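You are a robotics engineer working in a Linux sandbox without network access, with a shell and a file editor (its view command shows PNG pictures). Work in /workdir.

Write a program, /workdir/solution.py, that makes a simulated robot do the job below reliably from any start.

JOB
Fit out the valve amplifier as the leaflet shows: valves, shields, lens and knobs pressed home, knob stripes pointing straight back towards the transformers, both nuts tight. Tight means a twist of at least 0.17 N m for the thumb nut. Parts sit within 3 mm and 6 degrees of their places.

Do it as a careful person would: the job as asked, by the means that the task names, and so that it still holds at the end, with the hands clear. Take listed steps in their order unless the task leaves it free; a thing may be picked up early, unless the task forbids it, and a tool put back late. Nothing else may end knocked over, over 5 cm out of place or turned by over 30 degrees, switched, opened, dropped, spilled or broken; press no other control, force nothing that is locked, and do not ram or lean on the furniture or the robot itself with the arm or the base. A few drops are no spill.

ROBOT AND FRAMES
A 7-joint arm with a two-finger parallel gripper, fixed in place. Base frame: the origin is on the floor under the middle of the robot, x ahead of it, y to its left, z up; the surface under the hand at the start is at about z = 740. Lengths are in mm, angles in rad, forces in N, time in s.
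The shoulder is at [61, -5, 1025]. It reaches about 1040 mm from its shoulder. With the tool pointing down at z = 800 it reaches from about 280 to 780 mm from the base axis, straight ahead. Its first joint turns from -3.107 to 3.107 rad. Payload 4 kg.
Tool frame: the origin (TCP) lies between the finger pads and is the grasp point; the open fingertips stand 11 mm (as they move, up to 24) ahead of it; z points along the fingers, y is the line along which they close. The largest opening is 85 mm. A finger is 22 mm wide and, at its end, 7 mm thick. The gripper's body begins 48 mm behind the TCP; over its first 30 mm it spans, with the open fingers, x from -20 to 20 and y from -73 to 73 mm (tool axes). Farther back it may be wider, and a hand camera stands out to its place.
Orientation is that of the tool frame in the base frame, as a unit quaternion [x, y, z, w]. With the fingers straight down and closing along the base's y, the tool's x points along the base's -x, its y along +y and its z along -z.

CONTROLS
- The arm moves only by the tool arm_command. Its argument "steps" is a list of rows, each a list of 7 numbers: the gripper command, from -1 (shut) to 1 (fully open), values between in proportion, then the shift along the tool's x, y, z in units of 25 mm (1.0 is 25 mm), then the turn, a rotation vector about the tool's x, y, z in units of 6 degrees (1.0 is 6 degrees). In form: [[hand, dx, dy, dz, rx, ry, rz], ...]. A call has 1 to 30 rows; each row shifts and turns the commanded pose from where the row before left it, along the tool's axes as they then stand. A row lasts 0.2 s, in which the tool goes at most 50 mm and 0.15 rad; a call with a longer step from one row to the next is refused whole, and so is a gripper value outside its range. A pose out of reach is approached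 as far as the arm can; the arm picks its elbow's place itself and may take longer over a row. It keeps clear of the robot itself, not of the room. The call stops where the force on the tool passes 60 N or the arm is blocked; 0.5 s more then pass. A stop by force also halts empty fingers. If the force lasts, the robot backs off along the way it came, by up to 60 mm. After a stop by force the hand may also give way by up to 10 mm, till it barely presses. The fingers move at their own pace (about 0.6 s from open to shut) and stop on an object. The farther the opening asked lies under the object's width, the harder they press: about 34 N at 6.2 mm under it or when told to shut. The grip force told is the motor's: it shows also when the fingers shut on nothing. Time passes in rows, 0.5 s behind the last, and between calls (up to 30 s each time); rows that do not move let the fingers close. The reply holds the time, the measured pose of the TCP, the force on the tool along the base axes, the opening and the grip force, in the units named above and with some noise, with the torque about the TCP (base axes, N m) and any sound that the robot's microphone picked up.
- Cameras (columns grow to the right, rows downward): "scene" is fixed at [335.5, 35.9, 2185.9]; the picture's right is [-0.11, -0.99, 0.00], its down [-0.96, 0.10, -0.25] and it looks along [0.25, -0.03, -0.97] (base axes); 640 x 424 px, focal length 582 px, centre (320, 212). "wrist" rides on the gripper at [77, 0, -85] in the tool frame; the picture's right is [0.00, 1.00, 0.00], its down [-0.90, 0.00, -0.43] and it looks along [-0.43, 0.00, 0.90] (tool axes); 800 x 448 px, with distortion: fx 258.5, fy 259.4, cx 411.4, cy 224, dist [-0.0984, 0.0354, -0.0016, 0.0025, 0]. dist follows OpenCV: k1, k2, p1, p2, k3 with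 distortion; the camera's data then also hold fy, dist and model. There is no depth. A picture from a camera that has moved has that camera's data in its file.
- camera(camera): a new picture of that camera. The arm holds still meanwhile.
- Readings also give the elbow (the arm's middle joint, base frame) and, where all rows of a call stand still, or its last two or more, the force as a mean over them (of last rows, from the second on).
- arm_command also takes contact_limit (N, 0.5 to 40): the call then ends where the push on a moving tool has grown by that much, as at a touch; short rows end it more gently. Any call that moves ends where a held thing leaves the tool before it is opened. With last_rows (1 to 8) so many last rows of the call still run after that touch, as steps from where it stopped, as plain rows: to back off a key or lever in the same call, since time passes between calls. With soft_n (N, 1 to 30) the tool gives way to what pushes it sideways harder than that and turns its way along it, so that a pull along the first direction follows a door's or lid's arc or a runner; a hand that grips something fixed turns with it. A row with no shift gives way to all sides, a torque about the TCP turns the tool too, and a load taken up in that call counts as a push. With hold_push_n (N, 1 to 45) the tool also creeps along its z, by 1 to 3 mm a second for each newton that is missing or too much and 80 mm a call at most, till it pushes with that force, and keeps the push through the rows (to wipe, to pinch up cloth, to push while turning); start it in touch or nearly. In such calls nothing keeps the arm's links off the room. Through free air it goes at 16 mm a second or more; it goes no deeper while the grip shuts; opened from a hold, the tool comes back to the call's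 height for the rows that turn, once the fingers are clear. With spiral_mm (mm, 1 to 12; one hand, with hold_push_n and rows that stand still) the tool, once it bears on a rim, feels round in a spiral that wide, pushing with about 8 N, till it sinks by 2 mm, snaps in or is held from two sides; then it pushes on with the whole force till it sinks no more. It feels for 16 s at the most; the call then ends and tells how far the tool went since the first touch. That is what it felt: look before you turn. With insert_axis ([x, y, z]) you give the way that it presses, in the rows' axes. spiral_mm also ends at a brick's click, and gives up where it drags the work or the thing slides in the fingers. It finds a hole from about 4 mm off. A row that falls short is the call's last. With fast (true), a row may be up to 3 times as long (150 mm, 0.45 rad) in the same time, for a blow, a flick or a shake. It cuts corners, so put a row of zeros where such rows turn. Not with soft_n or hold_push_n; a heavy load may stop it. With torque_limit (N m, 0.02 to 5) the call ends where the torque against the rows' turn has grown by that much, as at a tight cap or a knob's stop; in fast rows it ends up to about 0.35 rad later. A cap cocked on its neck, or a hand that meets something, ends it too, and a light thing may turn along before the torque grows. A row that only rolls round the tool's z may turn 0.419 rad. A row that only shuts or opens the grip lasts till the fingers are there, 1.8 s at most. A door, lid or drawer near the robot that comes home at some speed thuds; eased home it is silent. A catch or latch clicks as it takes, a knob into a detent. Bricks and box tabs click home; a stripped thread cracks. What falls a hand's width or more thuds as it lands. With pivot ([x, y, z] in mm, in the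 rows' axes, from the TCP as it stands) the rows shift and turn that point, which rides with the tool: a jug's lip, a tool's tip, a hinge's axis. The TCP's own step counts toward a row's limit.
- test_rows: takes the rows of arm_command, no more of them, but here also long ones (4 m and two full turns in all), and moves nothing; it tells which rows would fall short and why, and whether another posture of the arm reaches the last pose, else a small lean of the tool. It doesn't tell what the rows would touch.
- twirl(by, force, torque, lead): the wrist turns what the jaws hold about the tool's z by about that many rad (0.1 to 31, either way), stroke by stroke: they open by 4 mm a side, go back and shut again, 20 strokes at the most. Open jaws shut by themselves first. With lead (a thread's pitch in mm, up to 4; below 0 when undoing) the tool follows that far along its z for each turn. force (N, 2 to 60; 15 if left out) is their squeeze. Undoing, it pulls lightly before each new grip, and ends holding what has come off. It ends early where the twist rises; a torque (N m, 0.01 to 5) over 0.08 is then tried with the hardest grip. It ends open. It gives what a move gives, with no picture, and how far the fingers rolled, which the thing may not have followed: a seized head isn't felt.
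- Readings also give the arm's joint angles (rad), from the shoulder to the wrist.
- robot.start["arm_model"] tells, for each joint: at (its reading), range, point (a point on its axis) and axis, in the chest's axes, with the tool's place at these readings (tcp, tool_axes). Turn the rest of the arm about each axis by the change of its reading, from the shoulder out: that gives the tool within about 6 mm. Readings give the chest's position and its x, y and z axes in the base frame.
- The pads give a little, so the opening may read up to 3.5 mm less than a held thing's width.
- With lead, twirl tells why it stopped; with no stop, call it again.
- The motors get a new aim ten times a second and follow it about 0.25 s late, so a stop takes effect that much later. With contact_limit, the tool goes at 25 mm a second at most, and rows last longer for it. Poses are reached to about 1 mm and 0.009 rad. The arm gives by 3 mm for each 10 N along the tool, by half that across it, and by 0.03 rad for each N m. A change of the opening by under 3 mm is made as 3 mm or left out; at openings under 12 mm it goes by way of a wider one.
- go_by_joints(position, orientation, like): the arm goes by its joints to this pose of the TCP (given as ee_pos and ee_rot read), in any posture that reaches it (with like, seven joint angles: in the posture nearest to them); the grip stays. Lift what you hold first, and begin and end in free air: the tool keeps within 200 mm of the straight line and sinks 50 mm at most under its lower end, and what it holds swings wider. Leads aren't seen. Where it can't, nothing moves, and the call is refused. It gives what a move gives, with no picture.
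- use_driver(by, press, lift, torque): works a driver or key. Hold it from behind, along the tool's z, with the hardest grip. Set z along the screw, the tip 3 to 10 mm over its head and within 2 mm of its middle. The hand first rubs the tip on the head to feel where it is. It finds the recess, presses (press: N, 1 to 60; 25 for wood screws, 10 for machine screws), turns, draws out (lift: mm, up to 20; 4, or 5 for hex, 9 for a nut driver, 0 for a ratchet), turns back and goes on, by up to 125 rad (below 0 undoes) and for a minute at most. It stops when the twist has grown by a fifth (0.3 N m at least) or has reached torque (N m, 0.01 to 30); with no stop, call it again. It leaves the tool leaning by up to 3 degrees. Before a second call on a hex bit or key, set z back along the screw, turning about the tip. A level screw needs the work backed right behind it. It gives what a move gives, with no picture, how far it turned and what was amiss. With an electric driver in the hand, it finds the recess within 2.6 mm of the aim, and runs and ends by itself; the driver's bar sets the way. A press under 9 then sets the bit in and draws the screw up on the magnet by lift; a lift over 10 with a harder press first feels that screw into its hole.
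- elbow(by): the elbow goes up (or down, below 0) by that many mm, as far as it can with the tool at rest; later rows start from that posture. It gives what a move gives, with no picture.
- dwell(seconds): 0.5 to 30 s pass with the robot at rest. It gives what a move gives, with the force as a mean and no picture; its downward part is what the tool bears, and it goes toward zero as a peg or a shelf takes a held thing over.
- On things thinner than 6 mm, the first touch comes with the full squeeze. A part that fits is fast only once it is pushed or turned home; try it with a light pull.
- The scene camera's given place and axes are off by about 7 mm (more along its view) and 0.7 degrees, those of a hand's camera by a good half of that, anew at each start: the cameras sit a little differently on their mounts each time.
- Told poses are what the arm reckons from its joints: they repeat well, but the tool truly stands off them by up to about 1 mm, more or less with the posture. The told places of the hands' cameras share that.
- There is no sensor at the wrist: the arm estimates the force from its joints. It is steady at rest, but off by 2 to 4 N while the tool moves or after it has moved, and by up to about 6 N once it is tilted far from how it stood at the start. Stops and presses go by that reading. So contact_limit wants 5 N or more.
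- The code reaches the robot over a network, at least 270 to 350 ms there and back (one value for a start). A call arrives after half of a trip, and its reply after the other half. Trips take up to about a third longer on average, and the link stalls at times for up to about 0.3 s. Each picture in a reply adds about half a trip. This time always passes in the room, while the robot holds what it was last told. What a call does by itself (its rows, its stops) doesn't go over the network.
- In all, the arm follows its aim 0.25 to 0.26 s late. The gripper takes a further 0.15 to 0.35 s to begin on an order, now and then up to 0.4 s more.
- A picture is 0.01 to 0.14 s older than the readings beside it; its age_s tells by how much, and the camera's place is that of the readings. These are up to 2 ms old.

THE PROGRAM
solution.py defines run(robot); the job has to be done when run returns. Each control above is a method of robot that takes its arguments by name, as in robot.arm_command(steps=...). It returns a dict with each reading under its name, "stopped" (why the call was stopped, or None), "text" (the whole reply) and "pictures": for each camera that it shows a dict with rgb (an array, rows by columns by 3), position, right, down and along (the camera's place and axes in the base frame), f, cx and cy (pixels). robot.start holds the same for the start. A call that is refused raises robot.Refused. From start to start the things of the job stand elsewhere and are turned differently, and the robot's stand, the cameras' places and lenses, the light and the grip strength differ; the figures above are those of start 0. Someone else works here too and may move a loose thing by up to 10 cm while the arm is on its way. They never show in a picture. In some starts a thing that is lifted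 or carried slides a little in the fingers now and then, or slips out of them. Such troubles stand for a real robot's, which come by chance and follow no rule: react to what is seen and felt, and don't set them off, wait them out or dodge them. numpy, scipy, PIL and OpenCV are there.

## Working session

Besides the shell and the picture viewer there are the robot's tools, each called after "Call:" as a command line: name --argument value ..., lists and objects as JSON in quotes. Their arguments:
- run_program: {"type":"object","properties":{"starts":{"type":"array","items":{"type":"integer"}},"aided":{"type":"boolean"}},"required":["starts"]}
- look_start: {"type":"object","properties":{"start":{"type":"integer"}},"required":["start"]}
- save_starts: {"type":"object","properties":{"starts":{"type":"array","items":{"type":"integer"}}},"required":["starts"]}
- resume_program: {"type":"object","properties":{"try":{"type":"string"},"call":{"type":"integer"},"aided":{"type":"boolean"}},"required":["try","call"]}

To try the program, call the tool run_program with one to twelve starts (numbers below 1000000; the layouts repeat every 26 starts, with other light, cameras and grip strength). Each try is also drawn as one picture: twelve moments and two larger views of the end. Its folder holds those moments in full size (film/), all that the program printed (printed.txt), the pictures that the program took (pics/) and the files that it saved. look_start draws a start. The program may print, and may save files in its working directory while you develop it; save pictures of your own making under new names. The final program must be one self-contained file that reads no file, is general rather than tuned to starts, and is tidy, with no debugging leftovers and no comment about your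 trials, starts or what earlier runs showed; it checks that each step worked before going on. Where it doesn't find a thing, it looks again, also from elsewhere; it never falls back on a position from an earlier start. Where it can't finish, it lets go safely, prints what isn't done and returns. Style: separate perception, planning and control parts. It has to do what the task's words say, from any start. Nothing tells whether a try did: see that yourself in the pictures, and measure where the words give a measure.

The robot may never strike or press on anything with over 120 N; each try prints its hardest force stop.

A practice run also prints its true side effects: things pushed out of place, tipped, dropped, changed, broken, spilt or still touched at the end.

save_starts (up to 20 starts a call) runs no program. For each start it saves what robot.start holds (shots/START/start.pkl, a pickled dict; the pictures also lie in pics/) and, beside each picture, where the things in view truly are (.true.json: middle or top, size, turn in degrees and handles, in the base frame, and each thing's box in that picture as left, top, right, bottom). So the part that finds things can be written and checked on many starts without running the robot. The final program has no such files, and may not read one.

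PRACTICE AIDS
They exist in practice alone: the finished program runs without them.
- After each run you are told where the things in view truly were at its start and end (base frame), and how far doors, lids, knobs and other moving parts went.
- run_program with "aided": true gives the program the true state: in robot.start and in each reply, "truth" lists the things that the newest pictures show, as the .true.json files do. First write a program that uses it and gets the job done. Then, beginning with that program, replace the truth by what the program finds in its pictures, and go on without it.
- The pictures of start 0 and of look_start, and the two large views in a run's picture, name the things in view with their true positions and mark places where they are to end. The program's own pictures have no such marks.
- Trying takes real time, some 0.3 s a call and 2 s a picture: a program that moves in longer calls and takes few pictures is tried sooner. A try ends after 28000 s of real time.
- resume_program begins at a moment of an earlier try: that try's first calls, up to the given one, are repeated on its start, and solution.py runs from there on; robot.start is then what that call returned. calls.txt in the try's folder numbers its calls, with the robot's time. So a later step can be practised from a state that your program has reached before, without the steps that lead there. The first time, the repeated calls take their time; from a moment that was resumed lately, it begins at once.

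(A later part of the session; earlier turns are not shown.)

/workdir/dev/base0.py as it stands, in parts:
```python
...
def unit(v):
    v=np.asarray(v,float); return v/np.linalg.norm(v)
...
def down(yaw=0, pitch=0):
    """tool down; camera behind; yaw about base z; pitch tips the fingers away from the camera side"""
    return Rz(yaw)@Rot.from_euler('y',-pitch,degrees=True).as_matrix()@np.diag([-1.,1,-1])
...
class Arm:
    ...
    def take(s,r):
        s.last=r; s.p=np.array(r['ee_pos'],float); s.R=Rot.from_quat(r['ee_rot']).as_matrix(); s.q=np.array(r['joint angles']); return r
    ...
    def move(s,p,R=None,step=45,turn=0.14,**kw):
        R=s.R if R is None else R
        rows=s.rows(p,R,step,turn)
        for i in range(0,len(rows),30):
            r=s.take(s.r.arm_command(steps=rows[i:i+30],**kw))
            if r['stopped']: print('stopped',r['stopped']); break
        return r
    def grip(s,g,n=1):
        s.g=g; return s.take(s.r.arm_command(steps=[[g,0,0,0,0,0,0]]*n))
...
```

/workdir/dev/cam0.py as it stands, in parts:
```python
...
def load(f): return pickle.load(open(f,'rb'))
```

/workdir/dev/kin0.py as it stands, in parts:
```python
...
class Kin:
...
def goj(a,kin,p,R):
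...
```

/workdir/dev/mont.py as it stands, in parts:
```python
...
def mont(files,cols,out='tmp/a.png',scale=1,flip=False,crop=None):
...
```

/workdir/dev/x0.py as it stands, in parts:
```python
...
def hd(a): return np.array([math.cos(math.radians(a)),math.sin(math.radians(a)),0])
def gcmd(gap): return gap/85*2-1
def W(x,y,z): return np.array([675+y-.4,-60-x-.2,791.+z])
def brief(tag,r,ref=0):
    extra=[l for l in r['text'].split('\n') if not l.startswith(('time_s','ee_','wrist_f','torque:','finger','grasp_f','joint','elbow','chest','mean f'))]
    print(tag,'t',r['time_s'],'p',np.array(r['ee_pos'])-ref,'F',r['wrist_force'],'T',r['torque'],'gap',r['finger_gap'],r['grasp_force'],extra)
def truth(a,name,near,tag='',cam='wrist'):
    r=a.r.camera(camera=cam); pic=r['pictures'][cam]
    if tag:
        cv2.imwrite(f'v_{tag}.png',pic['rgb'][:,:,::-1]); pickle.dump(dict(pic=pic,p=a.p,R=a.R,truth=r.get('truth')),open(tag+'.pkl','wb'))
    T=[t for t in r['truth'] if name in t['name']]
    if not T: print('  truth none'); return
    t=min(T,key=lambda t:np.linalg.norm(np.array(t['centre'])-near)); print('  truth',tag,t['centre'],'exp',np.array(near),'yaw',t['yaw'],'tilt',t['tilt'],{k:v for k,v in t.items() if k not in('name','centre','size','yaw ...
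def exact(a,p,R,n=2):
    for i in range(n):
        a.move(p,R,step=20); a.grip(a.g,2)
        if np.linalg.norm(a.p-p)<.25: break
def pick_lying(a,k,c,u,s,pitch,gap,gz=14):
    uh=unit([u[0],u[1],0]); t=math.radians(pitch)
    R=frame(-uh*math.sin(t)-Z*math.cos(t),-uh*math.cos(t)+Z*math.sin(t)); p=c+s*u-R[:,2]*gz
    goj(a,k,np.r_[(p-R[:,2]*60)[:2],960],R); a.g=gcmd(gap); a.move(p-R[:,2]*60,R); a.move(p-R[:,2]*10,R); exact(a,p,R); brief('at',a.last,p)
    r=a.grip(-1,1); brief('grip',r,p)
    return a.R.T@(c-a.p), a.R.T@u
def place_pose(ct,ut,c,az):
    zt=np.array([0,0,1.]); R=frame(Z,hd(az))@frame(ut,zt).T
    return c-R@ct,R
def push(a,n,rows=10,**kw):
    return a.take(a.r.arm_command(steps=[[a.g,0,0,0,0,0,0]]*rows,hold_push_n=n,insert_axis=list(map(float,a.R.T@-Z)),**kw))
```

```bash
cd /workdir; head -22 runs/008_start3/printed.txt | cut -c1-170; python3 -c "
from dev.mont import *
d='runs/008_start3/'
mont([d+f'v_{i}.png' for i in ('a0','a2','s2','a3')],2)
"
```

```text
goj t 4.8 want [ 0.5  0.6  0.1  1.6  1.   0.4 -1.4] 0.0 got [ 0.5  0.6  0.1  1.6  1.   0.4 -1.4] err [ 0.2  0.1 -0.5] fk [ 0.2 -0.8  0.2] None
at t 13.0 p [ 0.4 -0.1  0.3] F [-0.2, -0.7, -0.1] T [0.01, 0.05, 0.19] gap 50.1 0.1 []
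grip t 15.2 p [ 0.4 -0.1  0.3] F [-0.1, 0.0, 0.2] T [-0.07, 0.06, 0.12] gap 31.2 35.0 []
  truth a0 [776.0, 181.0, 755.0] exp [776.  181.  755.3] yaw -95.0 tilt 92 {}
  truth a1 [776.0, 181.0, 795.0] exp [775.6 180.5 794.6] yaw -95.0 tilt 92 {}
goj t 29.3 want [-0.2  0.4 -0.1  1.9 -0.8  0.1 -2.2] 0.0 got [-0.2  0.4 -0.1  1.9 -0.8  0.1 -2.2] err [ 0.2 -0.1  0.4] fk [-0.1  0.2  0.2] None
  truth a2 [688.0, -60.0, 845.0] exp [687.  -60.7 844. ] yaw 76.0 tilt 0 {}
hover [0, 3, 0] t 42.0 p [ 0.   2.3 14.7] F [-0.2, 1.1, -2.3] T [-0.05, -0.16, 0.0] gap 31.2 34.6 []
stopped stopped in row 6: the force on the tool changed by as much as was asked; the commanded pose now lies on the row's line, as far along as the tool got
touch t 44.1 p [ 0.5  3.  10.7] F [1.2, 0.8, -0.4] T [-0.08, 0.09, -0.14] gap 31.2 34.1 ["stopped in row 6: the force on the tool changed by as much as was asked; the com
  truth  [688.0, -56.0, 840.0] exp [687.1 -57.2 838.7] yaw 76.0 tilt 0 {}
hover [0, 2, 0] t 49.5 p [-0.1  1.1 14.3] F [0.9, 0.2, -0.5] T [-0.17, 0.21, -0.05] gap 31.2 34.2 []
stopped stopped in row 6: the force on the tool changed by as much as was asked; the commanded pose now lies on the row's line, as far along as the tool got
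touch t 51.6 p [ 0.1  2.2 10.7] F [0.7, 0.7, -1.4] T [-0.19, 0.01, -0.04] gap 31.2 34.8 ["stopped in row 6: the force on the tool changed by as much as was asked; the com
  truth  [687.0, -57.0, 840.0] exp [686.7 -58.1 838.7] yaw 76.0 tilt 0 {}
hover [0, 1, 0] t 57.1 p [ 0.   0.8 13.8] F [1.4, -0.4, -1.4] T [-0.19, 0.11, 0.05] gap 31.2 34.7 []
stopped stopped in row 5: the force on the tool changed by as much as was asked; the commanded pose now lies on the row's line, as far along as the tool got
touch t 59.0 p [-0.6  1.3 10.2] F [2.5, -0.2, -0.3] T [0.02, 0.37, 0.15] gap 31.2 35.0 ["stopped in row 5: the force on the tool changed by as much as was asked; the comm
  truth  [687.0, -58.0, 839.0] exp [686.  -58.9 838.2] yaw 77.0 tilt 0 {}
hover [0, 0, 0] t 64.2 p [ 0.  -0.1 13.6] F [1.4, -1.0, -0.4] T [-0.03, 0.31, 0.26] gap 31.2 34.7 []
stopped stopped in row 4: the force on the tool changed by as much as was asked; the commanded pose now lies on the row's line, as far along as the tool got
touch t 65.8 p [-0.5 -0.3  9.8] F [0.4, 0.9, -1.9] T [-0.25, 0.02, -0.11] gap 31.2 35.3 ["stopped in row 4: the force on the tool changed by as much as was asked; the com
```

View /workdir/tmp/a.png

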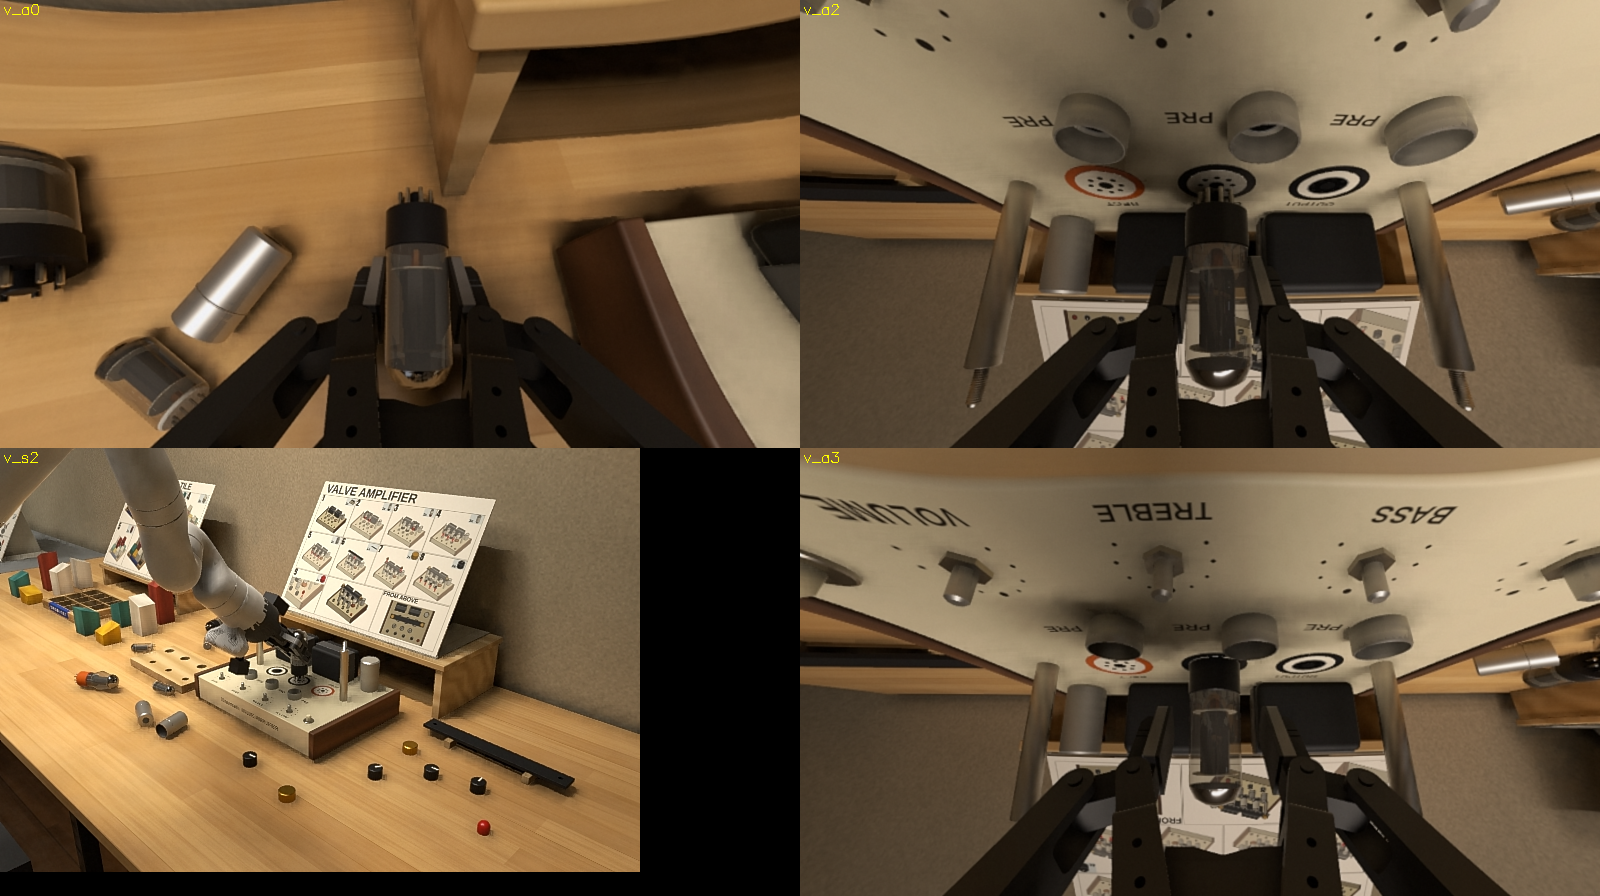

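```bash
cd /workdir; cat >> dev/x0.py <<'EOF'
def fit(a,k,name,ct,ut,seat,az,hover,off,force,tag,spiral=4,opening=45,R=None):
    p,R0=place_pose(ct,ut,seat,az) if R is None else (seat-R@ct,R); R=R0
    a.move(np.r_[a.p[:2],max(a.p[2],990)])
    goj(a,k,np.r_[p[:2],1010],R); a.move(p+Z*(hover+10),R); exact(a,p+Z*hover+off,R); truth(a,name,a.p+a.R@ct,tag+'h')
    r=a.move(p+off-Z*2,R,step=2,contact_limit=6); brief('touch',r,p)
    brief('spiral',push(a,force,2,spiral_mm=spiral),p); truth(a,name,a.p+a.R@ct,tag+'s')
    brief('push',push(a,force,6),p)
    brief('open',a.grip(gcmd(opening)),p); a.move(a.p-a.R[:,2]*50); truth(a,name,seat,tag+'e')
EOF
sed -i "s/if r\['stopped'\]: print('stopped',r\['stopped'\]); break/if r['stopped']: print('stopped',r['stopped'][:50]) if not kw else 0; break/" dev/base0.py
sed -i "s/^    print('goj t'.*/    if r['stopped'] or e>1: print('goj',r['stopped'],e)/" dev/kin0.py
sed -i "s/    extra=\[l for l/    extra=[l[:230] if 'commanded pose now' not in l else 'contact' for l/" dev/x0.py
cat > dev/e5.py <<'EOF'
def run(robot):
    a=Arm(robot); k=Kin(robot.start)
    c=np.array([451,278,758.]); u=unit(hd(-65)+Z*.08)
    ct,ut=pick_lying(a,k,c,u,12,45,55,12)
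    truth(a,'rect',a.p+a.R@ct,'r0')
    a.move(a.p+Z*40); truth(a,'rect',a.p+a.R@ct,'r1')
    fit(a,k,'rect',ct,ut,W(62,12,39.5),0,16,[-2,2,0],26,'r',opening=52)
    a.move(a.p+Z*150)
    c=np.array([533,166.5,750.]); u=hd(-79)
    ct,ut=pick_lying(a,k,c,u,8,45,36,16)
    truth(a,'small',a.p+a.R@ct,'m0')
    a.move(a.p+Z*40)
    fit(a,k,'small',ct,ut,W(-15,-42,21),0,24,[1.5,1.5,0],22,'m',opening=34)
    a.move(a.p+Z*150)
    c=np.array([463,24,754.]); u=hd(16)
    ct,ut=pick_lying(a,k,c,u,5,45,44,12)
    truth(a,'shield',a.p+a.R@ct,'h0')
    a.move(a.p+Z*40)
    fit(a,k,'shield',ct,ut,W(-15,-42,28),0,54,[1.5,-1.5,0],24,'h',opening=42)
    a.move(a.p+Z*150)
EOF
cat dev/base0.py dev/kin0.py dev/x0.py dev/e5.py > solution.py
```

```text
(no output)
```

Call:
run_program --starts '[3]' --aided true

```text
start 3: the program ran to its end; ended at 191 s after 79 calls; force stops 0; side effects: none; picture: runs/009_start3/film.png
truly, at the start (base frame, mm): valve amplifier middle [675.0, -60.0, 821.0], turned -90.0 degrees; valve guard middle [778.0, -416.0, 757.0], turned -92.0 degrees; small valve middle [533.0, 168.0, 750.0], turned 11.0 degrees; small valve middle [618.0, 392.0, 750.0], turned -129.0 degrees; small valve middle [742.0, 312.0, 750.0], turned 143.0 degrees; output valve middle [834.0, 396.0, 755.0], turned 115.0 degrees; output valve middle [776.0, 181.0, 755.0], turned -96.0 degrees; rectifier valve middle [451.0, 279.0, 758.0], turned 25.0 degrees; valve shield middle [786.0, 274.0, 754.0], turned -40.0 degrees; valve shield middle [448.0, 92.0, 754.0], turned -114.0 degrees; valve shield middle [463.0, 24.0, 754.0], turned 16.0 degrees; amplifier knob middle [493.0, -151.0, 748.0], turned -172.0 degrees; amplifier knob middle [606.0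, -313.0, 748.0], turned -117.0 degrees; amplifier knob middle [666.0, -374.0, 748.0], turned -171.0 degrees; amplifier knob middle [686.0, -443.0, 748.0], turned -86.0 degrees; lamp lens middle [609.0, -497.0, 748.0], turned 84.0 degrees
truly, at the end (base frame, mm): valve amplifier middle [675.0, -60.0, 821.0], turned -90.0 degrees; valve guard middle [778.0, -416.0, 757.0], turned -92.0 degrees; small valve middle [535.0, 175.0, 750.0], turned 8.0 degrees; small valve middle [618.0, 392.0, 750.0], turned -129.0 degrees; small valve middle [742.0, 312.0, 750.0], turned 143.0 degrees; output valve middle [834.0, 396.0, 755.0], turned 115.0 degrees; output valve middle [776.0, 181.0, 755.0], turned -96.0 degrees; rectifier valve middle [687.0, -122.0, 831.0], turned 91.0 degrees; valve shield middle [786.0, 274.0, 754.0], turned -40.0 degrees; valve shield middle [448.0, 92.0, 754.0], turned -114.0 degrees; valve shield middle [633.0, -45.0, 819.0], turned 177.0 degrees; amplifier knob middle [493.0, -151.0, 748.0], turned -172.0 degrees; amplifier knob middle [606.0, -313.0, 748.0], turned -117.0 degrees; amplifier knob middle [666.0, -374.0, 748.0], turned -171.0 degrees; amplifier knob middle [686.0, -443.0, 748.0], turned -86.0 degrees; lamp lens middle [609.0, -497.0, 748.0], turned 84.0 degrees
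[-1.4 -0.7 -1.7] F [-0.2, 0.9, -1.0] T [-0.15, 0.02, -0.03] gap 51.9 0.1 []
  truth re [687.0, -122.0, 831.0] exp [ 686.6 -122.2  830.5] yaw 91.0 tilt 1 {}
at t 89.4 p [1.5 2.9 5.1] F [3.8, 6.9, 40.9] T [-2.63, -0.45, 0.53] gap 39.9 2.4 []
grip t 91.7 p [0.2 3.  3.3] F [-1.3, 2.1, 4.4] T [-0.31, -0.12, -0.08] gap 29.1 21.1 ['stopped in row 1: the held thing left the tool; the commanded pose is now the measured one']
  truth m0 [535.0, 175.0, 750.0] exp [533.  166.5 750. ] yaw 8.0 tilt 90 {}
  truth mh [535.0, 175.0, 750.0] exp [634.  -43.5 836.1] yaw 8.0 tilt 90 {}
touch t 113.7 p [ 2.5  1.8 -0.6] F [0.4, -0.5, 1.2] T [0.04, -0.14, 0.24] gap 29.1 20.9 []
spiral t 119.7 p [ 4.7  5.4 -8.1] F [-0.7, 1.3, 0.7] T [-0.17, -0.08, 0.04] gap 29.1 20.3 ['the tool went since the first touch: [2.5, 3.6, -7.3]', 'stopped in row 2: it sank and bears again, or is held from two sides; the commanded pose is now the measured one']
  truth ms [535.0, 175.0, 750.0] exp [637.8 -40.2 804.4] yaw 8.0 tilt 90 {}
push t 122.4 p [ 4.5  5.3 -8.4] F [-9.4, 2.1, 23.1] T [-0.56, -0.2, 0.05] gap 29.1 20.4 []
open t 124.8 p [ 4.5  7.9 -7.6] F [0.6, 4.7, 2.8] T [-0.19, 0.14, 0.04] gap 33.9 0.0 []
  truth me [535.0, 175.0, 750.0] exp [632.6 -45.2 812. ] yaw 8.0 tilt 90 {}
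refused it found no way there; nothing moved [ 0.2  1.1  0.2  0.7 -0.   2.  -2.9] 77.16732487028744
at t 143.0 p [4.5 1.  5.2] F [9.7, 4.8, 21.4] T [0.26, -1.89, 0.09] gap 44.4 0.1 []
grip t 144.5 p [4.6 1.  5.1] F [9.7, 4.9, 20.5] T [0.18, -1.76, 0.07] gap 28.5 34.5 []
  truth h0 [463.0, 23.0, 755.0] exp [463.  24. 754.] yaw 102.0 tilt 90 {}
refused it found no way there; nothing moved [-0.1  0.2  0.1  2.1 -1.3  0.1 -1.7] 2.8760609829467214e-13
  truth hh [634.0, -47.0, 873.0] exp [634.1 -46.9 872.7] yaw 179.0 tilt 0 {}
touch t 164.7 p [ 2.8 -1.4 11.3] F [1.0, 1.3, -1.1] T [-0.09, 0.16, -0.16] gap 28.5 34.4 ['contact']
spiral t 181.6 p [-0.5  0.5 -2.2] F [2.8, 0.1, 1.6] T [-0.02, 0.34, -0.05] gap 28.5 34.9 ['the tool went since the first touch: [-3.3, 2.0, -13.3]', 'heard: snap', 'stopped in row 2: it sank and bears again, or is held from two sides; the commanded pose is now the measured one']
  truth hs [633.0, -45.0, 819.0] exp [632.6 -45.1 817.2] yaw 177.0 tilt 0 {}
push t 184.2 p [-0.5  0.4 -2.8] F [-6.3, -1.1, 23.5] T [0.07, 0.06, 0.03] gap 28.5 34.4 []
open t 186.1 p [-0.1  0.1 -3.1] F [2.0, 0.7, -0.8] T [-0.14, 0.19, 0.03] gap 42.3 0.0 []
  truth he [633.0, -45.0, 819.0] exp [632.6 -45.2 819. ] yaw 177.0 tilt 0 {}
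```

```bash
cd /workdir; head -12 runs/009_start3/printed.txt | cut -c1-330; python3 -c "
from dev.mont import *
d='runs/009_start3/'
mont([d+f'v_{i}.png' for i in ('r0','rh','m0','h0','hh','he')],2)
"
```

```text
at t 22.2 p [0.2 0.1 0.7] F [0.2, 0.8, 0.8] T [-0.03, 0.14, 0.15] gap 55.2 0.1 []
grip t 24.4 p [0.3 0.  0.4] F [0.5, 0.1, 3.3] T [-0.28, 0.02, 0.16] gap 38.7 35.0 []
  truth r0 [451.0, 279.0, 758.0] exp [451. 278. 758.] yaw 25.0 tilt 85 {}
  truth r1 [451.0, 279.0, 798.0] exp [450.5 277.5 798.1] yaw 25.0 tilt 85 {}
  truth rh [686.0, -120.0, 846.0] exp [ 684.9 -120.3  846. ] yaw 91.0 tilt 0 {}
touch t 52.5 p [-1.4 -0.7 10.1] F [2.0, -0.6, -0.4] T [-0.57, 0.16, -0.19] gap 38.7 34.5 ['contact']
spiral t 58.2 p [-1.7 -0.5 -1.3] F [0.8, 1.0, 0.1] T [-0.16, 0.11, 0.02] gap 38.7 34.8 ['the tool went since the first touch: [-0.1, -2.1, -12.1]', 'heard: snap', 'stopped in row 2: it sank and bears again, or is held from two sides; the commanded pose is now the measured one']
  truth rs [687.0, -122.0, 831.0] exp [ 686.8 -122.7  830. ] yaw 91.0 tilt 0 {}
push t 60.9 p [-0.6 -0.6 -1.6] F [-9.0, 2.8, 26.1] T [0.03, -0.18, -0.03] gap 38.7 34.9 []
open t 63.2 p [-1.4 -0.7 -1.7] F [-0.2, 0.9, -1.0] T [-0.15, 0.02, -0.03] gap 51.9 0.1 []
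  truth re [687.0, -122.0, 831.0] exp [ 686.6 -122.2  830.5] yaw 91.0 tilt 1 {}
at t 89.4 p [1.5 2.9 5.1] F [3.8, 6.9, 40.9] T [-2.63, -0.45, 0.53] gap 39.9 2.4 []
```

View /workdir/tmp/a.png

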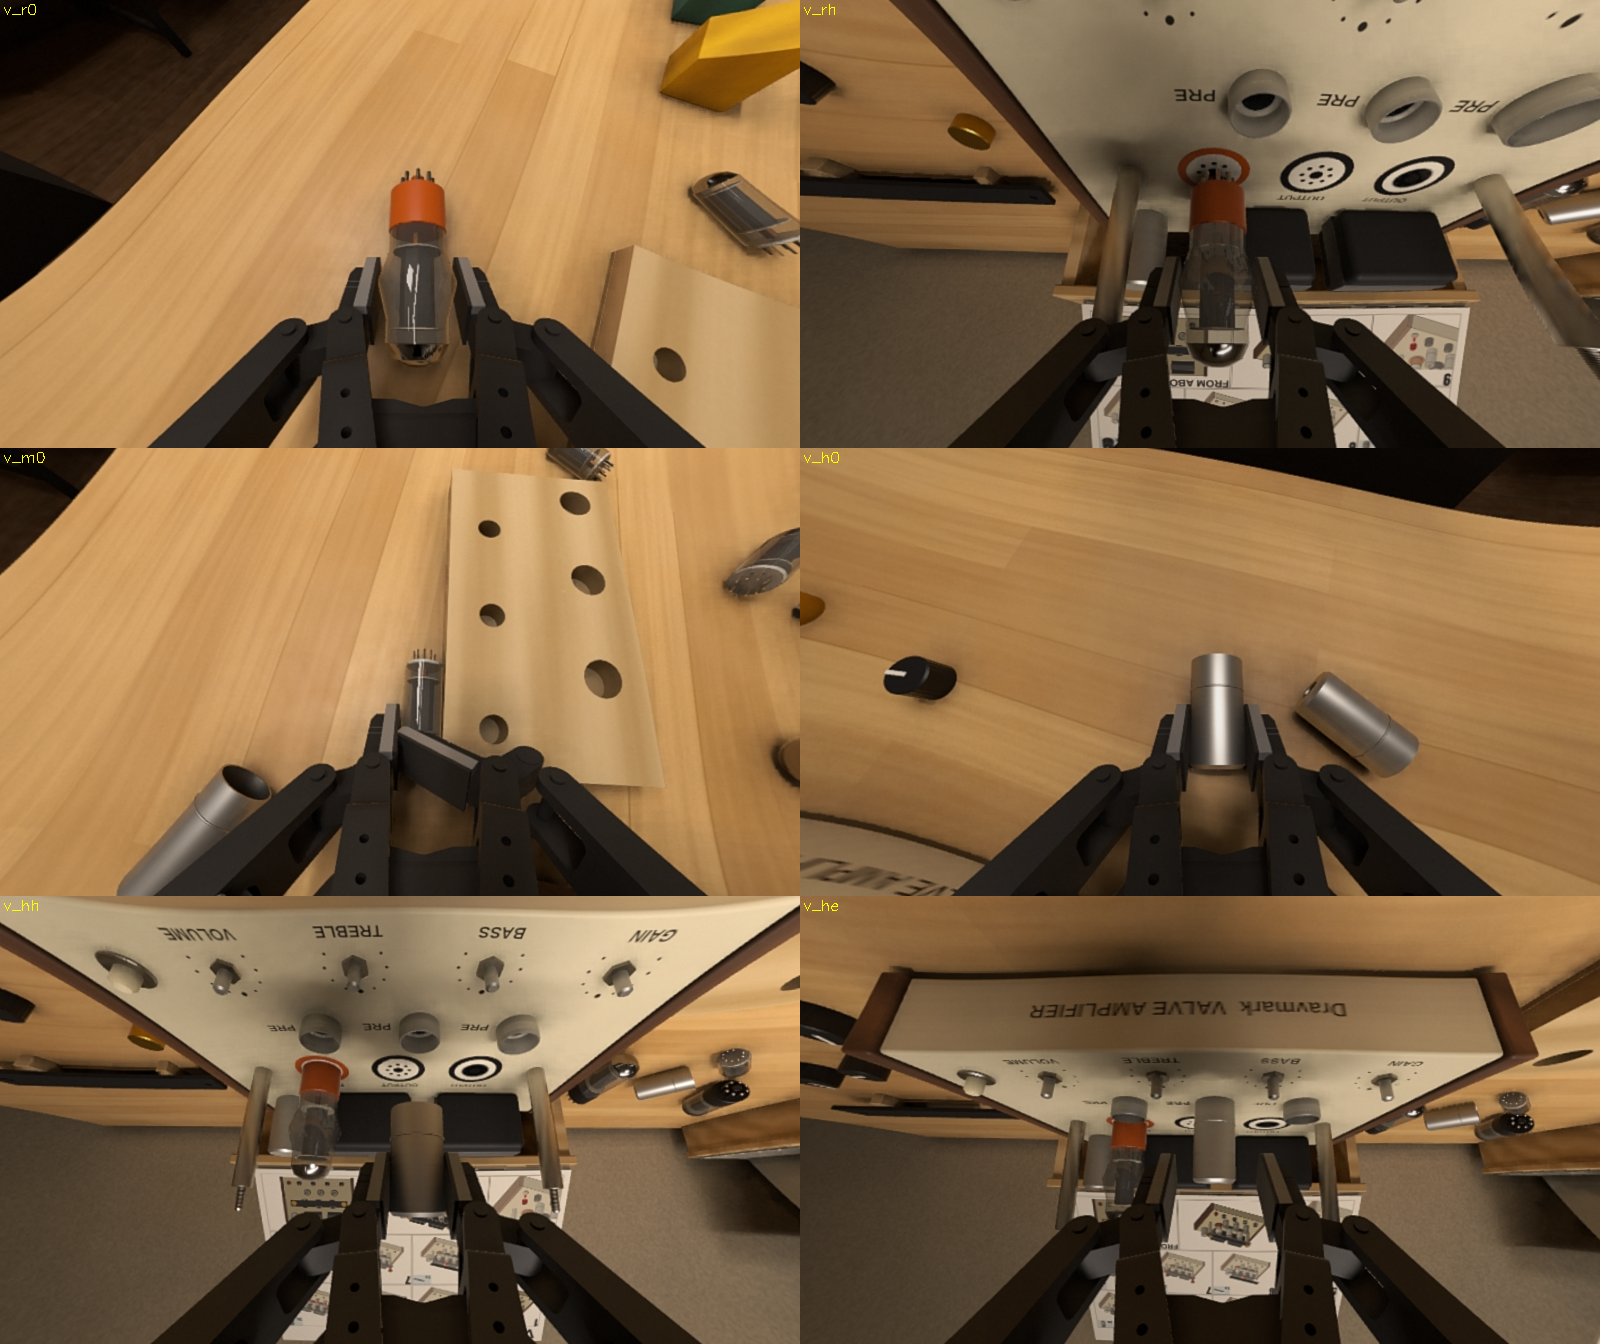

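```bash
cd /workdir; cat >> dev/x0.py <<'EOF'
def W(x,y,z): return np.array([AMP[0]+y,AMP[1]-x,792.+z])
def pick_top(a,k,c,R,gap,gz):
    p=c-R[:,2]*gz
    goj(a,k,np.r_[p[:2],960],R); a.g=gcmd(gap); a.move(p+Z*30,R); exact(a,p,R); brief('at',a.last,p)
    r=a.grip(-1,1); brief('grip',r,p)
    return a.R.T@(c-a.p), a.R.T@Z
EOF
cat > dev/e6.py <<'EOF'
AMP=(625,-10)
def run(robot):
    a=Arm(robot); k=Kin(robot.start)
    print([(t['name'],t['centre'],t['yaw']) for t in robot.start['truth'] if 'knob' in t['name'] or 'lens' in t['name'] or 'small' in t['name']])
    c=np.array([672,-320,757.])
    R=down(97); ct,ut=pick_top(a,k,c+R[:,0]*12,R,50,16); ct=a.R.T@(c-a.p)
    truth(a,'guard',c,'g0'); a.move(a.p+Z*30); truth(a,'guard',a.p+a.R@ct,'g1'); brief('lifted',a.grip(-1,3))
    fit(a,k,'guard',ct,ut,W(0,12,97),0,22,[1.5,1,0],10,'g',opening=46,R=down(90))
    goj(a,k,[520,-350,950],down(0)); r=robot.camera(camera='wrist'); print([(t['name'],t['centre'],t['yaw']) for t in r['truth']])
    goj(a,k,[680,-350,950],down(0,15)); r=robot.camera(camera='wrist'); print([(t['name'],t['centre'],t['yaw']) for t in r['truth'] if 'nut' in t['name']])
EOF
cat dev/base0.py dev/kin0.py dev/x0.py dev/e6.py > solution.py
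```

```text
(no output)
```

Call:
run_program --starts '[7]' --aided true

```text
start 7: the program ran to its end; ended at 59 s after 30 calls; force stops 0; side effects: none; picture: runs/010_start7/film.png
truly, at the start (base frame, mm): valve amplifier middle [625.0, -10.0, 821.0], turned -90.0 degrees; valve guard middle [672.0, -320.0, 757.0], turned -83.0 degrees; small valve middle [719.0, 456.0, 750.0], turned -155.0 degrees; small valve middle [519.0, 423.0, 750.0], turned 94.0 degrees; small valve middle [444.0, 112.0, 750.0], turned -4.0 degrees; output valve middle [615.0, 457.0, 755.0], turned -114.0 degrees; output valve middle [744.0, 385.0, 755.0], turned -9.0 degrees; rectifier valve middle [428.0, 311.0, 758.0], turned 55.0 degrees; valve shield middle [739.0, 288.0, 754.0], turned -165.0 degrees; valve shield middle [679.0, 201.0, 754.0], turned -19.0 degrees; valve shield middle [380.0, 183.0, 754.0], turned -82.0 degrees; amplifier knob middle [340.0, -62.0, 748.0], turned -131.0 degrees; amplifier knob middle [399.0, -202.0, 748.0], turned 176.0 degrees; amplifier knob middle [457.0, -345.0, 748.0], turned -48.0 degrees; amplifier knob middle [549.0, -412.0, 748.0], turned -68.0 degrees; lamp lens middle [501.0, -317.0, 748.0], turned 99.0 degrees
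truly, at the end (base frame, mm): valve amplifier middle [625.0, -10.0, 821.0], turned -90.0 degrees; valve guard middle [637.0, -11.0, 889.0], turned -90.0 degrees; small valve middle [719.0, 456.0, 750.0], turned -155.0 degrees; small valve middle [519.0, 423.0, 750.0], turned 94.0 degrees; small valve middle [444.0, 112.0, 750.0], turned -4.0 degrees; output valve middle [615.0, 457.0, 755.0], turned -114.0 degrees; output valve middle [744.0, 385.0, 755.0], turned -9.0 degrees; rectifier valve middle [428.0, 311.0, 758.0], turned 55.0 degrees; valve shield middle [739.0, 288.0, 754.0], turned -165.0 degrees; valve shield middle [679.0, 201.0, 754.0], turned -19.0 degrees; valve shield middle [380.0, 183.0, 754.0], turned -82.0 degrees; amplifier knob middle [340.0, -62.0, 748.0], turned -131.0 degrees; amplifier knob middle [399.0, -202.0, 748.0], turned 176.0 degrees; amplifier knob middle [457.0, -345.0, 748.0], turned -48.0 degrees; amplifier knob middle [549.0, -412.0, 748.0], turned -68.0 degrees; thumb nut middle [492.0, -214.0, 747.0], turned 105.0 degrees
[('small valve', [719.0, 456.0, 750.0], -155.0), ('small valve', [519.0, 423.0, 750.0], 94.0), ('small valve', [444.0, 112.0, 750.0], -4.0), ('amplifier knob', [340.0, -62.0, 748.0], -131.0), ('amplifier knob', [399.0, -202.0, 748.0], 176.0), ('amplifier knob', [457.0, -345.0, 748.0], -48.0), ('amplifier knob', [549.0, -412.0, 748.0], -68.0), ('lamp lens', [501.0, -317.0, 748.0], 99.0)]
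goj None 52.44516566686505
at t 17.5 p [0.2 0.1 0.4] F [0.8, -0.1, -3.0] T [-0.09, 0.23, 0.0] gap 50.2 0.1 []
grip t 19.4 p [-0.7  0.2 -0.3] F [1.2, 0.4, -3.1] T [-0.06, 0.32, -0.03] gap 30.0 31.7 []
  truth g0 [672.0, -320.0, 757.0] exp [ 672. -320.  757.] yaw -83.0 tilt 0 {}
  truth g1 [672.0, -321.0, 788.0] exp [ 673.  -320.1  787.7] yaw -83.0 tilt 0 {}
lifted t 22.9 p [ 673.6 -332.1  803.3] F [2.1, 1.0, -5.0] T [-0.33, 0.31, -0.08] gap 30.0 31.4 []
refused it found no way there; nothing moved [-0.1  0.7 -0.1  1.   0.1  1.5 -1.6] 2.9855194056048075e-13
  truth gh [638.0, -10.0, 911.0] exp [639.   -9.1 910.9] yaw -90.0 tilt 0 {}
touch t 36.8 p [ 1.2  1.2 -0.1] F [0.6, -0.4, 1.1] T [0.08, 0.3, -0.2] gap 30.0 31.8 []
spiral t 43.6 p [-0.2  0.1 -0.3] F [2.0, 0.9, -2.3] T [-0.21, 0.32, -0.06] gap 30.0 31.8 ['the tool went since the first touch: [-1.4, -1.2, -0.2]', 'stopped in row 2: it sank and bears again, or is held from two sides; the commanded pose is now the measured one']
  truth gs [636.0, -11.0, 889.0] exp [636.9  -9.9 888.7] yaw -90.0 tilt 0 {}
push t 46.2 p [-0.2  0.1 -0.3] F [-0.4, 1.6, 8.7] T [-0.19, 0.41, -0.04] gap 30.0 31.7 []
open t 48.5 p [-0.3  0.1 -0.3] F [2.7, -0.7, -2.2] T [0.03, 0.57, -0.06] gap 46.0 0.0 []
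  truth ge [636.0, -11.0, 889.0] exp [637. -10. 889.] yaw -90.0 tilt 0 {}
[('valve amplifier', [625.0, -10.0, 821.0], -90.0), ('valve guard', [637.0, -11.0, 889.0], -90.0), ('small valve', [719.0, 456.0, 750.0], -155.0), ('small valve', [519.0, 423.0, 750.0], 94.0), ('small valve', [444.0, 112.0, 750.0], -4.0), ('output valve', [615.0, 457.0, 755.0], -114.0), ('output valve', [744.0, 385.0, 755.0], -9.0), ('rectifier valve', [428.0, 311.0, 758.0], 55.0), ('valve shield', [739.0, 288.0, 754.0], -165.0), ('valve shield', [679.0, 201.0, 754.0], -19.0), ('valve shield', [380.0, 183.0, 754.0], -82.0), ('amplifier knob', [340.0, -62.0, 748.0], -131.0), ('amplifier knob', [399.0, -202.0, 748.0], 176.0), ('amplifier knob', [457.0, -345.0, 748.0], -48.0), ('amplifier knob', [549.0, -412.0, 748.0], -68.0), ('lamp lens', [501.0, -317.0, 748.0], 99.0)]
[]
```

```bash
cd /workdir; cat > dev/e7.py <<'EOF'
AMP=(625,-10)
def start_of(robot):
    if 'ee_pos' not in robot.start:
        r=robot.dwell(seconds=.5); robot.start=dict(robot.start,**r)
    if 'arm_model' not in robot.start:
        print('no arm model'); robot.start['arm_model']=ARM
def run(robot):
    start_of(robot)
    a=Arm(robot); k=Kin(robot.start)
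    R=down(20); ct,ut=pick_top(a,k,np.array([492,-214,747.]),R,40,19)
    truth(a,'nut',a.p+a.R@ct,'n0'); a.move(a.p+Z*200)
    seat=W(112,12,107); R=down(90); p=seat-R@ct
    a.move(p+Z*40,R); exact(a,p+Z*14+[1,1,0],R); truth(a,'nut',a.p+a.R@ct,'n1')
    r=a.move(p+[1,1,0],R,step=2,contact_limit=5); brief('touch',r,p); truth(a,'nut',a.p+a.R@ct,'n2')
    brief('spiral',push(a,8,2,spiral_mm=3),p); truth(a,'nut',a.p+a.R@ct,'n3')
    for i in range(5):
        r=a.take(robot.twirl(by=20,force=15,torque=0.25,lead=1.0)); a.g=gcmd(r['finger_gap']); brief('twirl',r,p); truth(a,'nut',seat,'n4')
        if r['stopped']: break
    a.move(a.p+Z*40)
    R=down(-40); ct,ut=pick_top(a,k,np.array([399,-202,748.5]),R,38,19)
    truth(a,'knob',a.p+a.R@ct,'k0')
    fit(a,k,'knob',ct,ut,W(16,-85,11),0,16,[1.5,1,0],20,'k',opening=36,R=down(-40+94))
    R=down(0); a.move(a.p+Z*100); ct,ut=pick_top(a,k,np.array([501,-317,748.]),R,32,19)
    truth(a,'lens',a.p+a.R@ct,'l0')
    fit(a,k,'lens',ct,ut,W(124,-85,9),0,16,[1.5,1,0],20,'l',opening=30,R=down(0))
    a.move(a.p+Z*100)
    c=np.array([444,112,750.]); u=hd(-94)
    ct,ut=pick_lying(a,k,c,u,8,45,36,16)
    truth(a,'small',a.p+a.R@ct,'m0')
    a.move(a.p+Z*40)
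    fit(a,k,'small',ct,ut,W(-75,-42,21),0,24,[1.5,1.5,0],22,'m',opening=34)
EOF
python3 -c "
import pickle; print('ARM=',pickle.load(open('shots/7/start.pkl','rb'))['arm_model'])" > dev/arm7.py
cat dev/base0.py dev/kin0.py dev/x0.py dev/arm7.py dev/e7.py > solution.py; tail -3 runs/010_start7/calls.txt
```

```text
27 56.0 s camera
28 58.1 s go_by_joints
29 58.5 s camera
```

Call:
resume_program --try "010_start7" --call 29 --aided true

```text
start 7: the program ran to its end; ended at 433 s after 99 calls; force stops 0; side effects: none; picture: runs/011_start7/film.png
truly, at the start (base frame, mm): valve amplifier middle [625.0, -10.0, 821.0], turned -90.0 degrees; valve guard middle [672.0, -320.0, 757.0], turned -83.0 degrees; small valve middle [719.0, 456.0, 750.0], turned -155.0 degrees; small valve middle [519.0, 423.0, 750.0], turned 94.0 degrees; small valve middle [444.0, 112.0, 750.0], turned -4.0 degrees; output valve middle [615.0, 457.0, 755.0], turned -114.0 degrees; output valve middle [744.0, 385.0, 755.0], turned -9.0 degrees; rectifier valve middle [428.0, 311.0, 758.0], turned 55.0 degrees; valve shield middle [739.0, 288.0, 754.0], turned -165.0 degrees; valve shield middle [679.0, 201.0, 754.0], turned -19.0 degrees; valve shield middle [380.0, 183.0, 754.0], turned -82.0 degrees; amplifier knob middle [340.0, -62.0, 748.0], turned -131.0 degrees; amplifier knob middle [399.0, -202.0, 748.0], turned 176.0 degrees; amplifier knob middle [457.0, -345.0, 748.0], turned -48.0 degrees; amplifier knob middle [549.0, -412.0, 748.0], turned -68.0 degrees; lamp lens middle [501.0, -317.0, 748.0], turned 99.0 degrees
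truly, at the end (base frame, mm): valve amplifier middle [625.0, -10.0, 821.0], turned -90.0 degrees; valve guard middle [637.0, -11.0, 889.0], turned -90.0 degrees; small valve middle [719.0, 456.0, 750.0], turned -155.0 degrees; small valve middle [519.0, 423.0, 750.0], turned 94.0 degrees; small valve middle [583.0, 65.0, 813.0], turned 88.0 degrees; output valve middle [615.0, 457.0, 755.0], turned -114.0 degrees; output valve middle [744.0, 385.0, 755.0], turned -9.0 degrees; rectifier valve middle [428.0, 311.0, 758.0], turned 55.0 degrees; valve shield middle [739.0, 288.0, 754.0], turned -165.0 degrees; valve shield middle [679.0, 201.0, 754.0], turned -19.0 degrees; valve shield middle [380.0, 183.0, 754.0], turned -82.0 degrees; amplifier knob middle [540.0, -26.0, 803.0], turned -90.0 degrees; amplifier knob middle [457.0, -345.0, 748.0], turned -48.0 degrees; amplifier knob middle [549.0, -412.0, 748.0], turned -68.0 degrees; lamp lens middle [540.0, -134.0, 802.0], turned 101.0 degrees; thumb nut middle [637.0, -122.0, 899.0], turned 155.0 degrees
ain, or is held from two sides; the commanded pose is now the measured one']
  truth ks [540.0, -26.0, 803.0] exp [539.2 -25.8 802.4] yaw -90.0 tilt 0 {}
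push t 333.4 p [-0.9  0.2 -0.7] F [-3.3, 0.0, 19.6] T [0.1, 0.67, 0.01] gap 22.4 31.7 []
open t 335.2 p [-0.9  0.2 -0.8] F [2.4, 1.1, -0.4] T [-0.1, 0.46, -0.01] gap 36.5 0.1 []
  truth ke [540.0, -26.0, 803.0] exp [540. -26. 803.] yaw -90.0 tilt 0 {}
at t 347.2 p [-0.3  0.2  0.2] F [1.7, 0.4, -2.9] T [-0.11, 0.35, -0.11] gap 32.3 0.2 []
grip t 348.8 p [-0.3  0.2  0.2] F [1.7, 0.4, -3.0] T [-0.11, 0.35, -0.1] gap 16.7 32.5 []
  truth l0 [501.0, -317.0, 748.0] exp [ 501. -317.  748.] yaw 100.0 tilt 0 {}
  truth lh [541.0, -133.0, 817.0] exp [ 541.3 -132.9  816.9] yaw 100.0 tilt 0 {}
touch t 362.1 p [ 1.9  1.4 10.1] F [3.6, 0.4, -1.2] T [-0.15, 0.5, 0.09] gap 16.7 31.8 ['contact']
spiral t 367.3 p [-0.1 -0.3  0.5] F [0.3, 1.3, -1.3] T [-0.25, 0.12, -0.01] gap 16.3 32.0 ['the tool went since the first touch: [-2.2, -1.1, -9.3]', 'heard: snap', 'stopped in row 2: it sank and bears again, or is held from two sides; the commanded pose is now the measured one']
  truth ls [540.0, -134.0, 802.0] exp [ 540.1 -134.4  801.5] yaw 101.0 tilt 1 {}
push t 369.9 p [ 0.1 -0.1 -1. ] F [-5.4, 1.4, 19.5] T [0.08, 0.5, -0.08] gap 16.3 32.3 []
open t 371.7 p [ 0.2 -0.2 -0.9] F [2.6, -1.5, -1.2] T [0.21, 0.5, -0.03] gap 29.6 0.1 []
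  truth le [540.0, -134.0, 802.0] exp [ 540. -134.  801.] yaw 101.0 tilt 0 {}
at t 398.1 p [ 0.9 -1.7  2.4] F [2.2, -7.2, 10.0] T [0.34, 0.47, 0.22] gap 36.5 2.0 []
grip t 399.9 p [-0.8 -0.3  3.6] F [-2.7, -4.9, 11.0] T [0.46, 0.18, 0.11] gap 20.5 31.3 []
  truth m0 [443.0, 112.0, 750.0] exp [444. 112. 750.] yaw -4.0 tilt 90 {}
  truth mh [585.0, 66.0, 837.0] exp [585.1  66.4 837.3] yaw 88.0 tilt 1 {}
touch t 421.1 p [ 1.9  2.3 11.8] F [1.1, 1.2, -0.9] T [-0.16, 0.0, -0.05] gap 20.5 31.8 ['contact']
spiral t 426.4 p [-1.  -0.1 -0.4] F [2.3, -0.3, -2.4] T [0.07, -0.19, 0.17] gap 20.5 31.8 ['the tool went since the first touch: [-3.3, -2.0, -12.0]', 'heard: snap', 'stopped in row 2: it sank and bears again, or is held from two sides; the commanded pose is now the measured one']
  truth ms [582.0, 65.0, 813.0] exp [582.7  65.1 813.2] yaw 88.0 tilt 2 {}
push t 429.1 p [-0.4  0.4 -1.1] F [-4.8, -1.0, 21.4] T [-0.04, -0.11, 0.14] gap 20.5 31.8 []
open t 430.9 p [ 0.2  0.1 -2. ] F [1.1, -1.5, -3.2] T [0.22, -0.18, 0.15] gap 33.8 0.1 []
  truth me [583.0, 65.0, 813.0] exp [583.  65. 813.] yaw 88.0 tilt 0 {}
```

```bash
cd /workdir; head -28 runs/011_start7/printed.txt | cut -c1-400; python3 -c "
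from dev.mont import *
d='runs/011_start7/'
mont([d+f'v_{i}.png' for i in ('n0','n1','k0','kh','lh','mh')]+['runs/010_start7/v_g0.png','runs/010_start7/v_gh.png'],2)
"
```

```text
at t 68.1 p [ 0.1  0.2 -0.6] F [1.0, 0.5, -2.6] T [-0.14, 0.11, -0.16] gap 39.9 0.0 []
grip t 69.6 p [ 0.1  0.3 -0.6] F [2.2, 0.3, -3.4] T [-0.12, 0.31, -0.11] gap 24.7 31.4 []
  truth none
  truth none
touch t 81.9 p [ 1.4  1.3 10.1] F [2.6, 0.1, -0.4] T [-0.04, 0.45, -0.03] gap 24.7 31.7 ['contact']
  truth none
spiral t 90.7 p [0.2 0.2 5.8] F [2.1, -1.2, -0.8] T [0.11, 0.56, 0.11] gap 24.7 31.6 ['the tool went since the first touch: [-1.0, -1.0, -4.4]', 'stopped in row 2: it sank and bears again, or is held from two sides; the commanded pose is now the measured one']
  truth none
twirl t 152.9 p [ 0.4 -0.3  3.2] F [1.2, 1.1, -3.3] T [-0.15, 0.4, -0.06] gap 37.6 0.2 ['strokes: 6']
  truth none
twirl t 225.7 p [ 0.3 -0.3  2.4] F [2.0, -0.7, -3.4] T [0.08, 0.37, -0.01] gap 37.6 0.1 ['strokes: 6']
  truth none
twirl t 278.9 p [ 0.1 -0.3  2. ] F [3.3, -0.4, -2.5] T [0.03, 0.52, -0.09] gap 37.6 0.0 ['strokes: 5', 'stopped: the twist at the wrist rose to the torque asked for']
  truth none
at t 297.8 p [-0.7 -0.3  0. ] F [3.1, -0.5, -3.3] T [0.02, 0.52, -0.03] gap 37.6 0.0 []
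grip t 299.2 p [-0.7 -0.2 -0.1] F [3.1, -0.6, -3.3] T [0.02, 0.52, -0.04] gap 22.4 32.1 []
  truth k0 [399.0, -203.0, 749.0] exp [ 399.  -202.   748.5] yaw 176.0 tilt 0 {}
  truth kh [543.0, -25.0, 819.0] exp [542.2 -24.9 818.7] yaw -90.0 tilt 0 {}
touch t 325.3 p [ 1.7  1.  10.6] F [1.3, 0.7, -1.0] T [-0.21, 0.27, -0.14] gap 22.4 31.5 ['contact']
spiral t 330.8 p [-0.8  0.2 -0.6] F [3.0, -0.4, 0.3] T [0.05, 0.53, 0.05] gap 22.4 31.6 ['the tool went since the first touch: [-2.4, -0.7, -11.1]', 'heard: snap', 'stopped in row 2: it sank and bears again, or is held from two sides; the commanded pose is now the measured one']
  truth ks [540.0, -26.0, 803.0] exp [539.2 -25.8 802.4] yaw -90.0 tilt 0 {}
push t 333.4 p [-0.9  0.2 -0.7] F [-3.3, 0.0, 19.6] T [0.1, 0.67, 0.01] gap 22.4 31.7 []
open t 335.2 p [-0.9  0.2 -0.8] F [2.4, 1.1, -0.4] T [-0.1, 0.46, -0.01] gap 36.5 0.1 []
  truth ke [540.0, -26.0, 803.0] exp [540. -26. 803.] yaw -90.0 tilt 0 {}
at t 347.2 p [-0.3  0.2  0.2] F [1.7, 0.4, -2.9] T [-0.11, 0.35, -0.11] gap 32.3 0.2 []
grip t 348.8 p [-0.3  0.2  0.2] F [1.7, 0.4, -3.0] T [-0.11, 0.35, -0.1] gap 16.7 32.5 []
  truth l0 [501.0, -317.0, 748.0] exp [ 501. -317.  748.] yaw 100.0 tilt 0 {}
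  truth lh [541.0, -133.0, 817.0] exp [ 541.3 -132.9  816.9] yaw 100.0 tilt 0 {}
```

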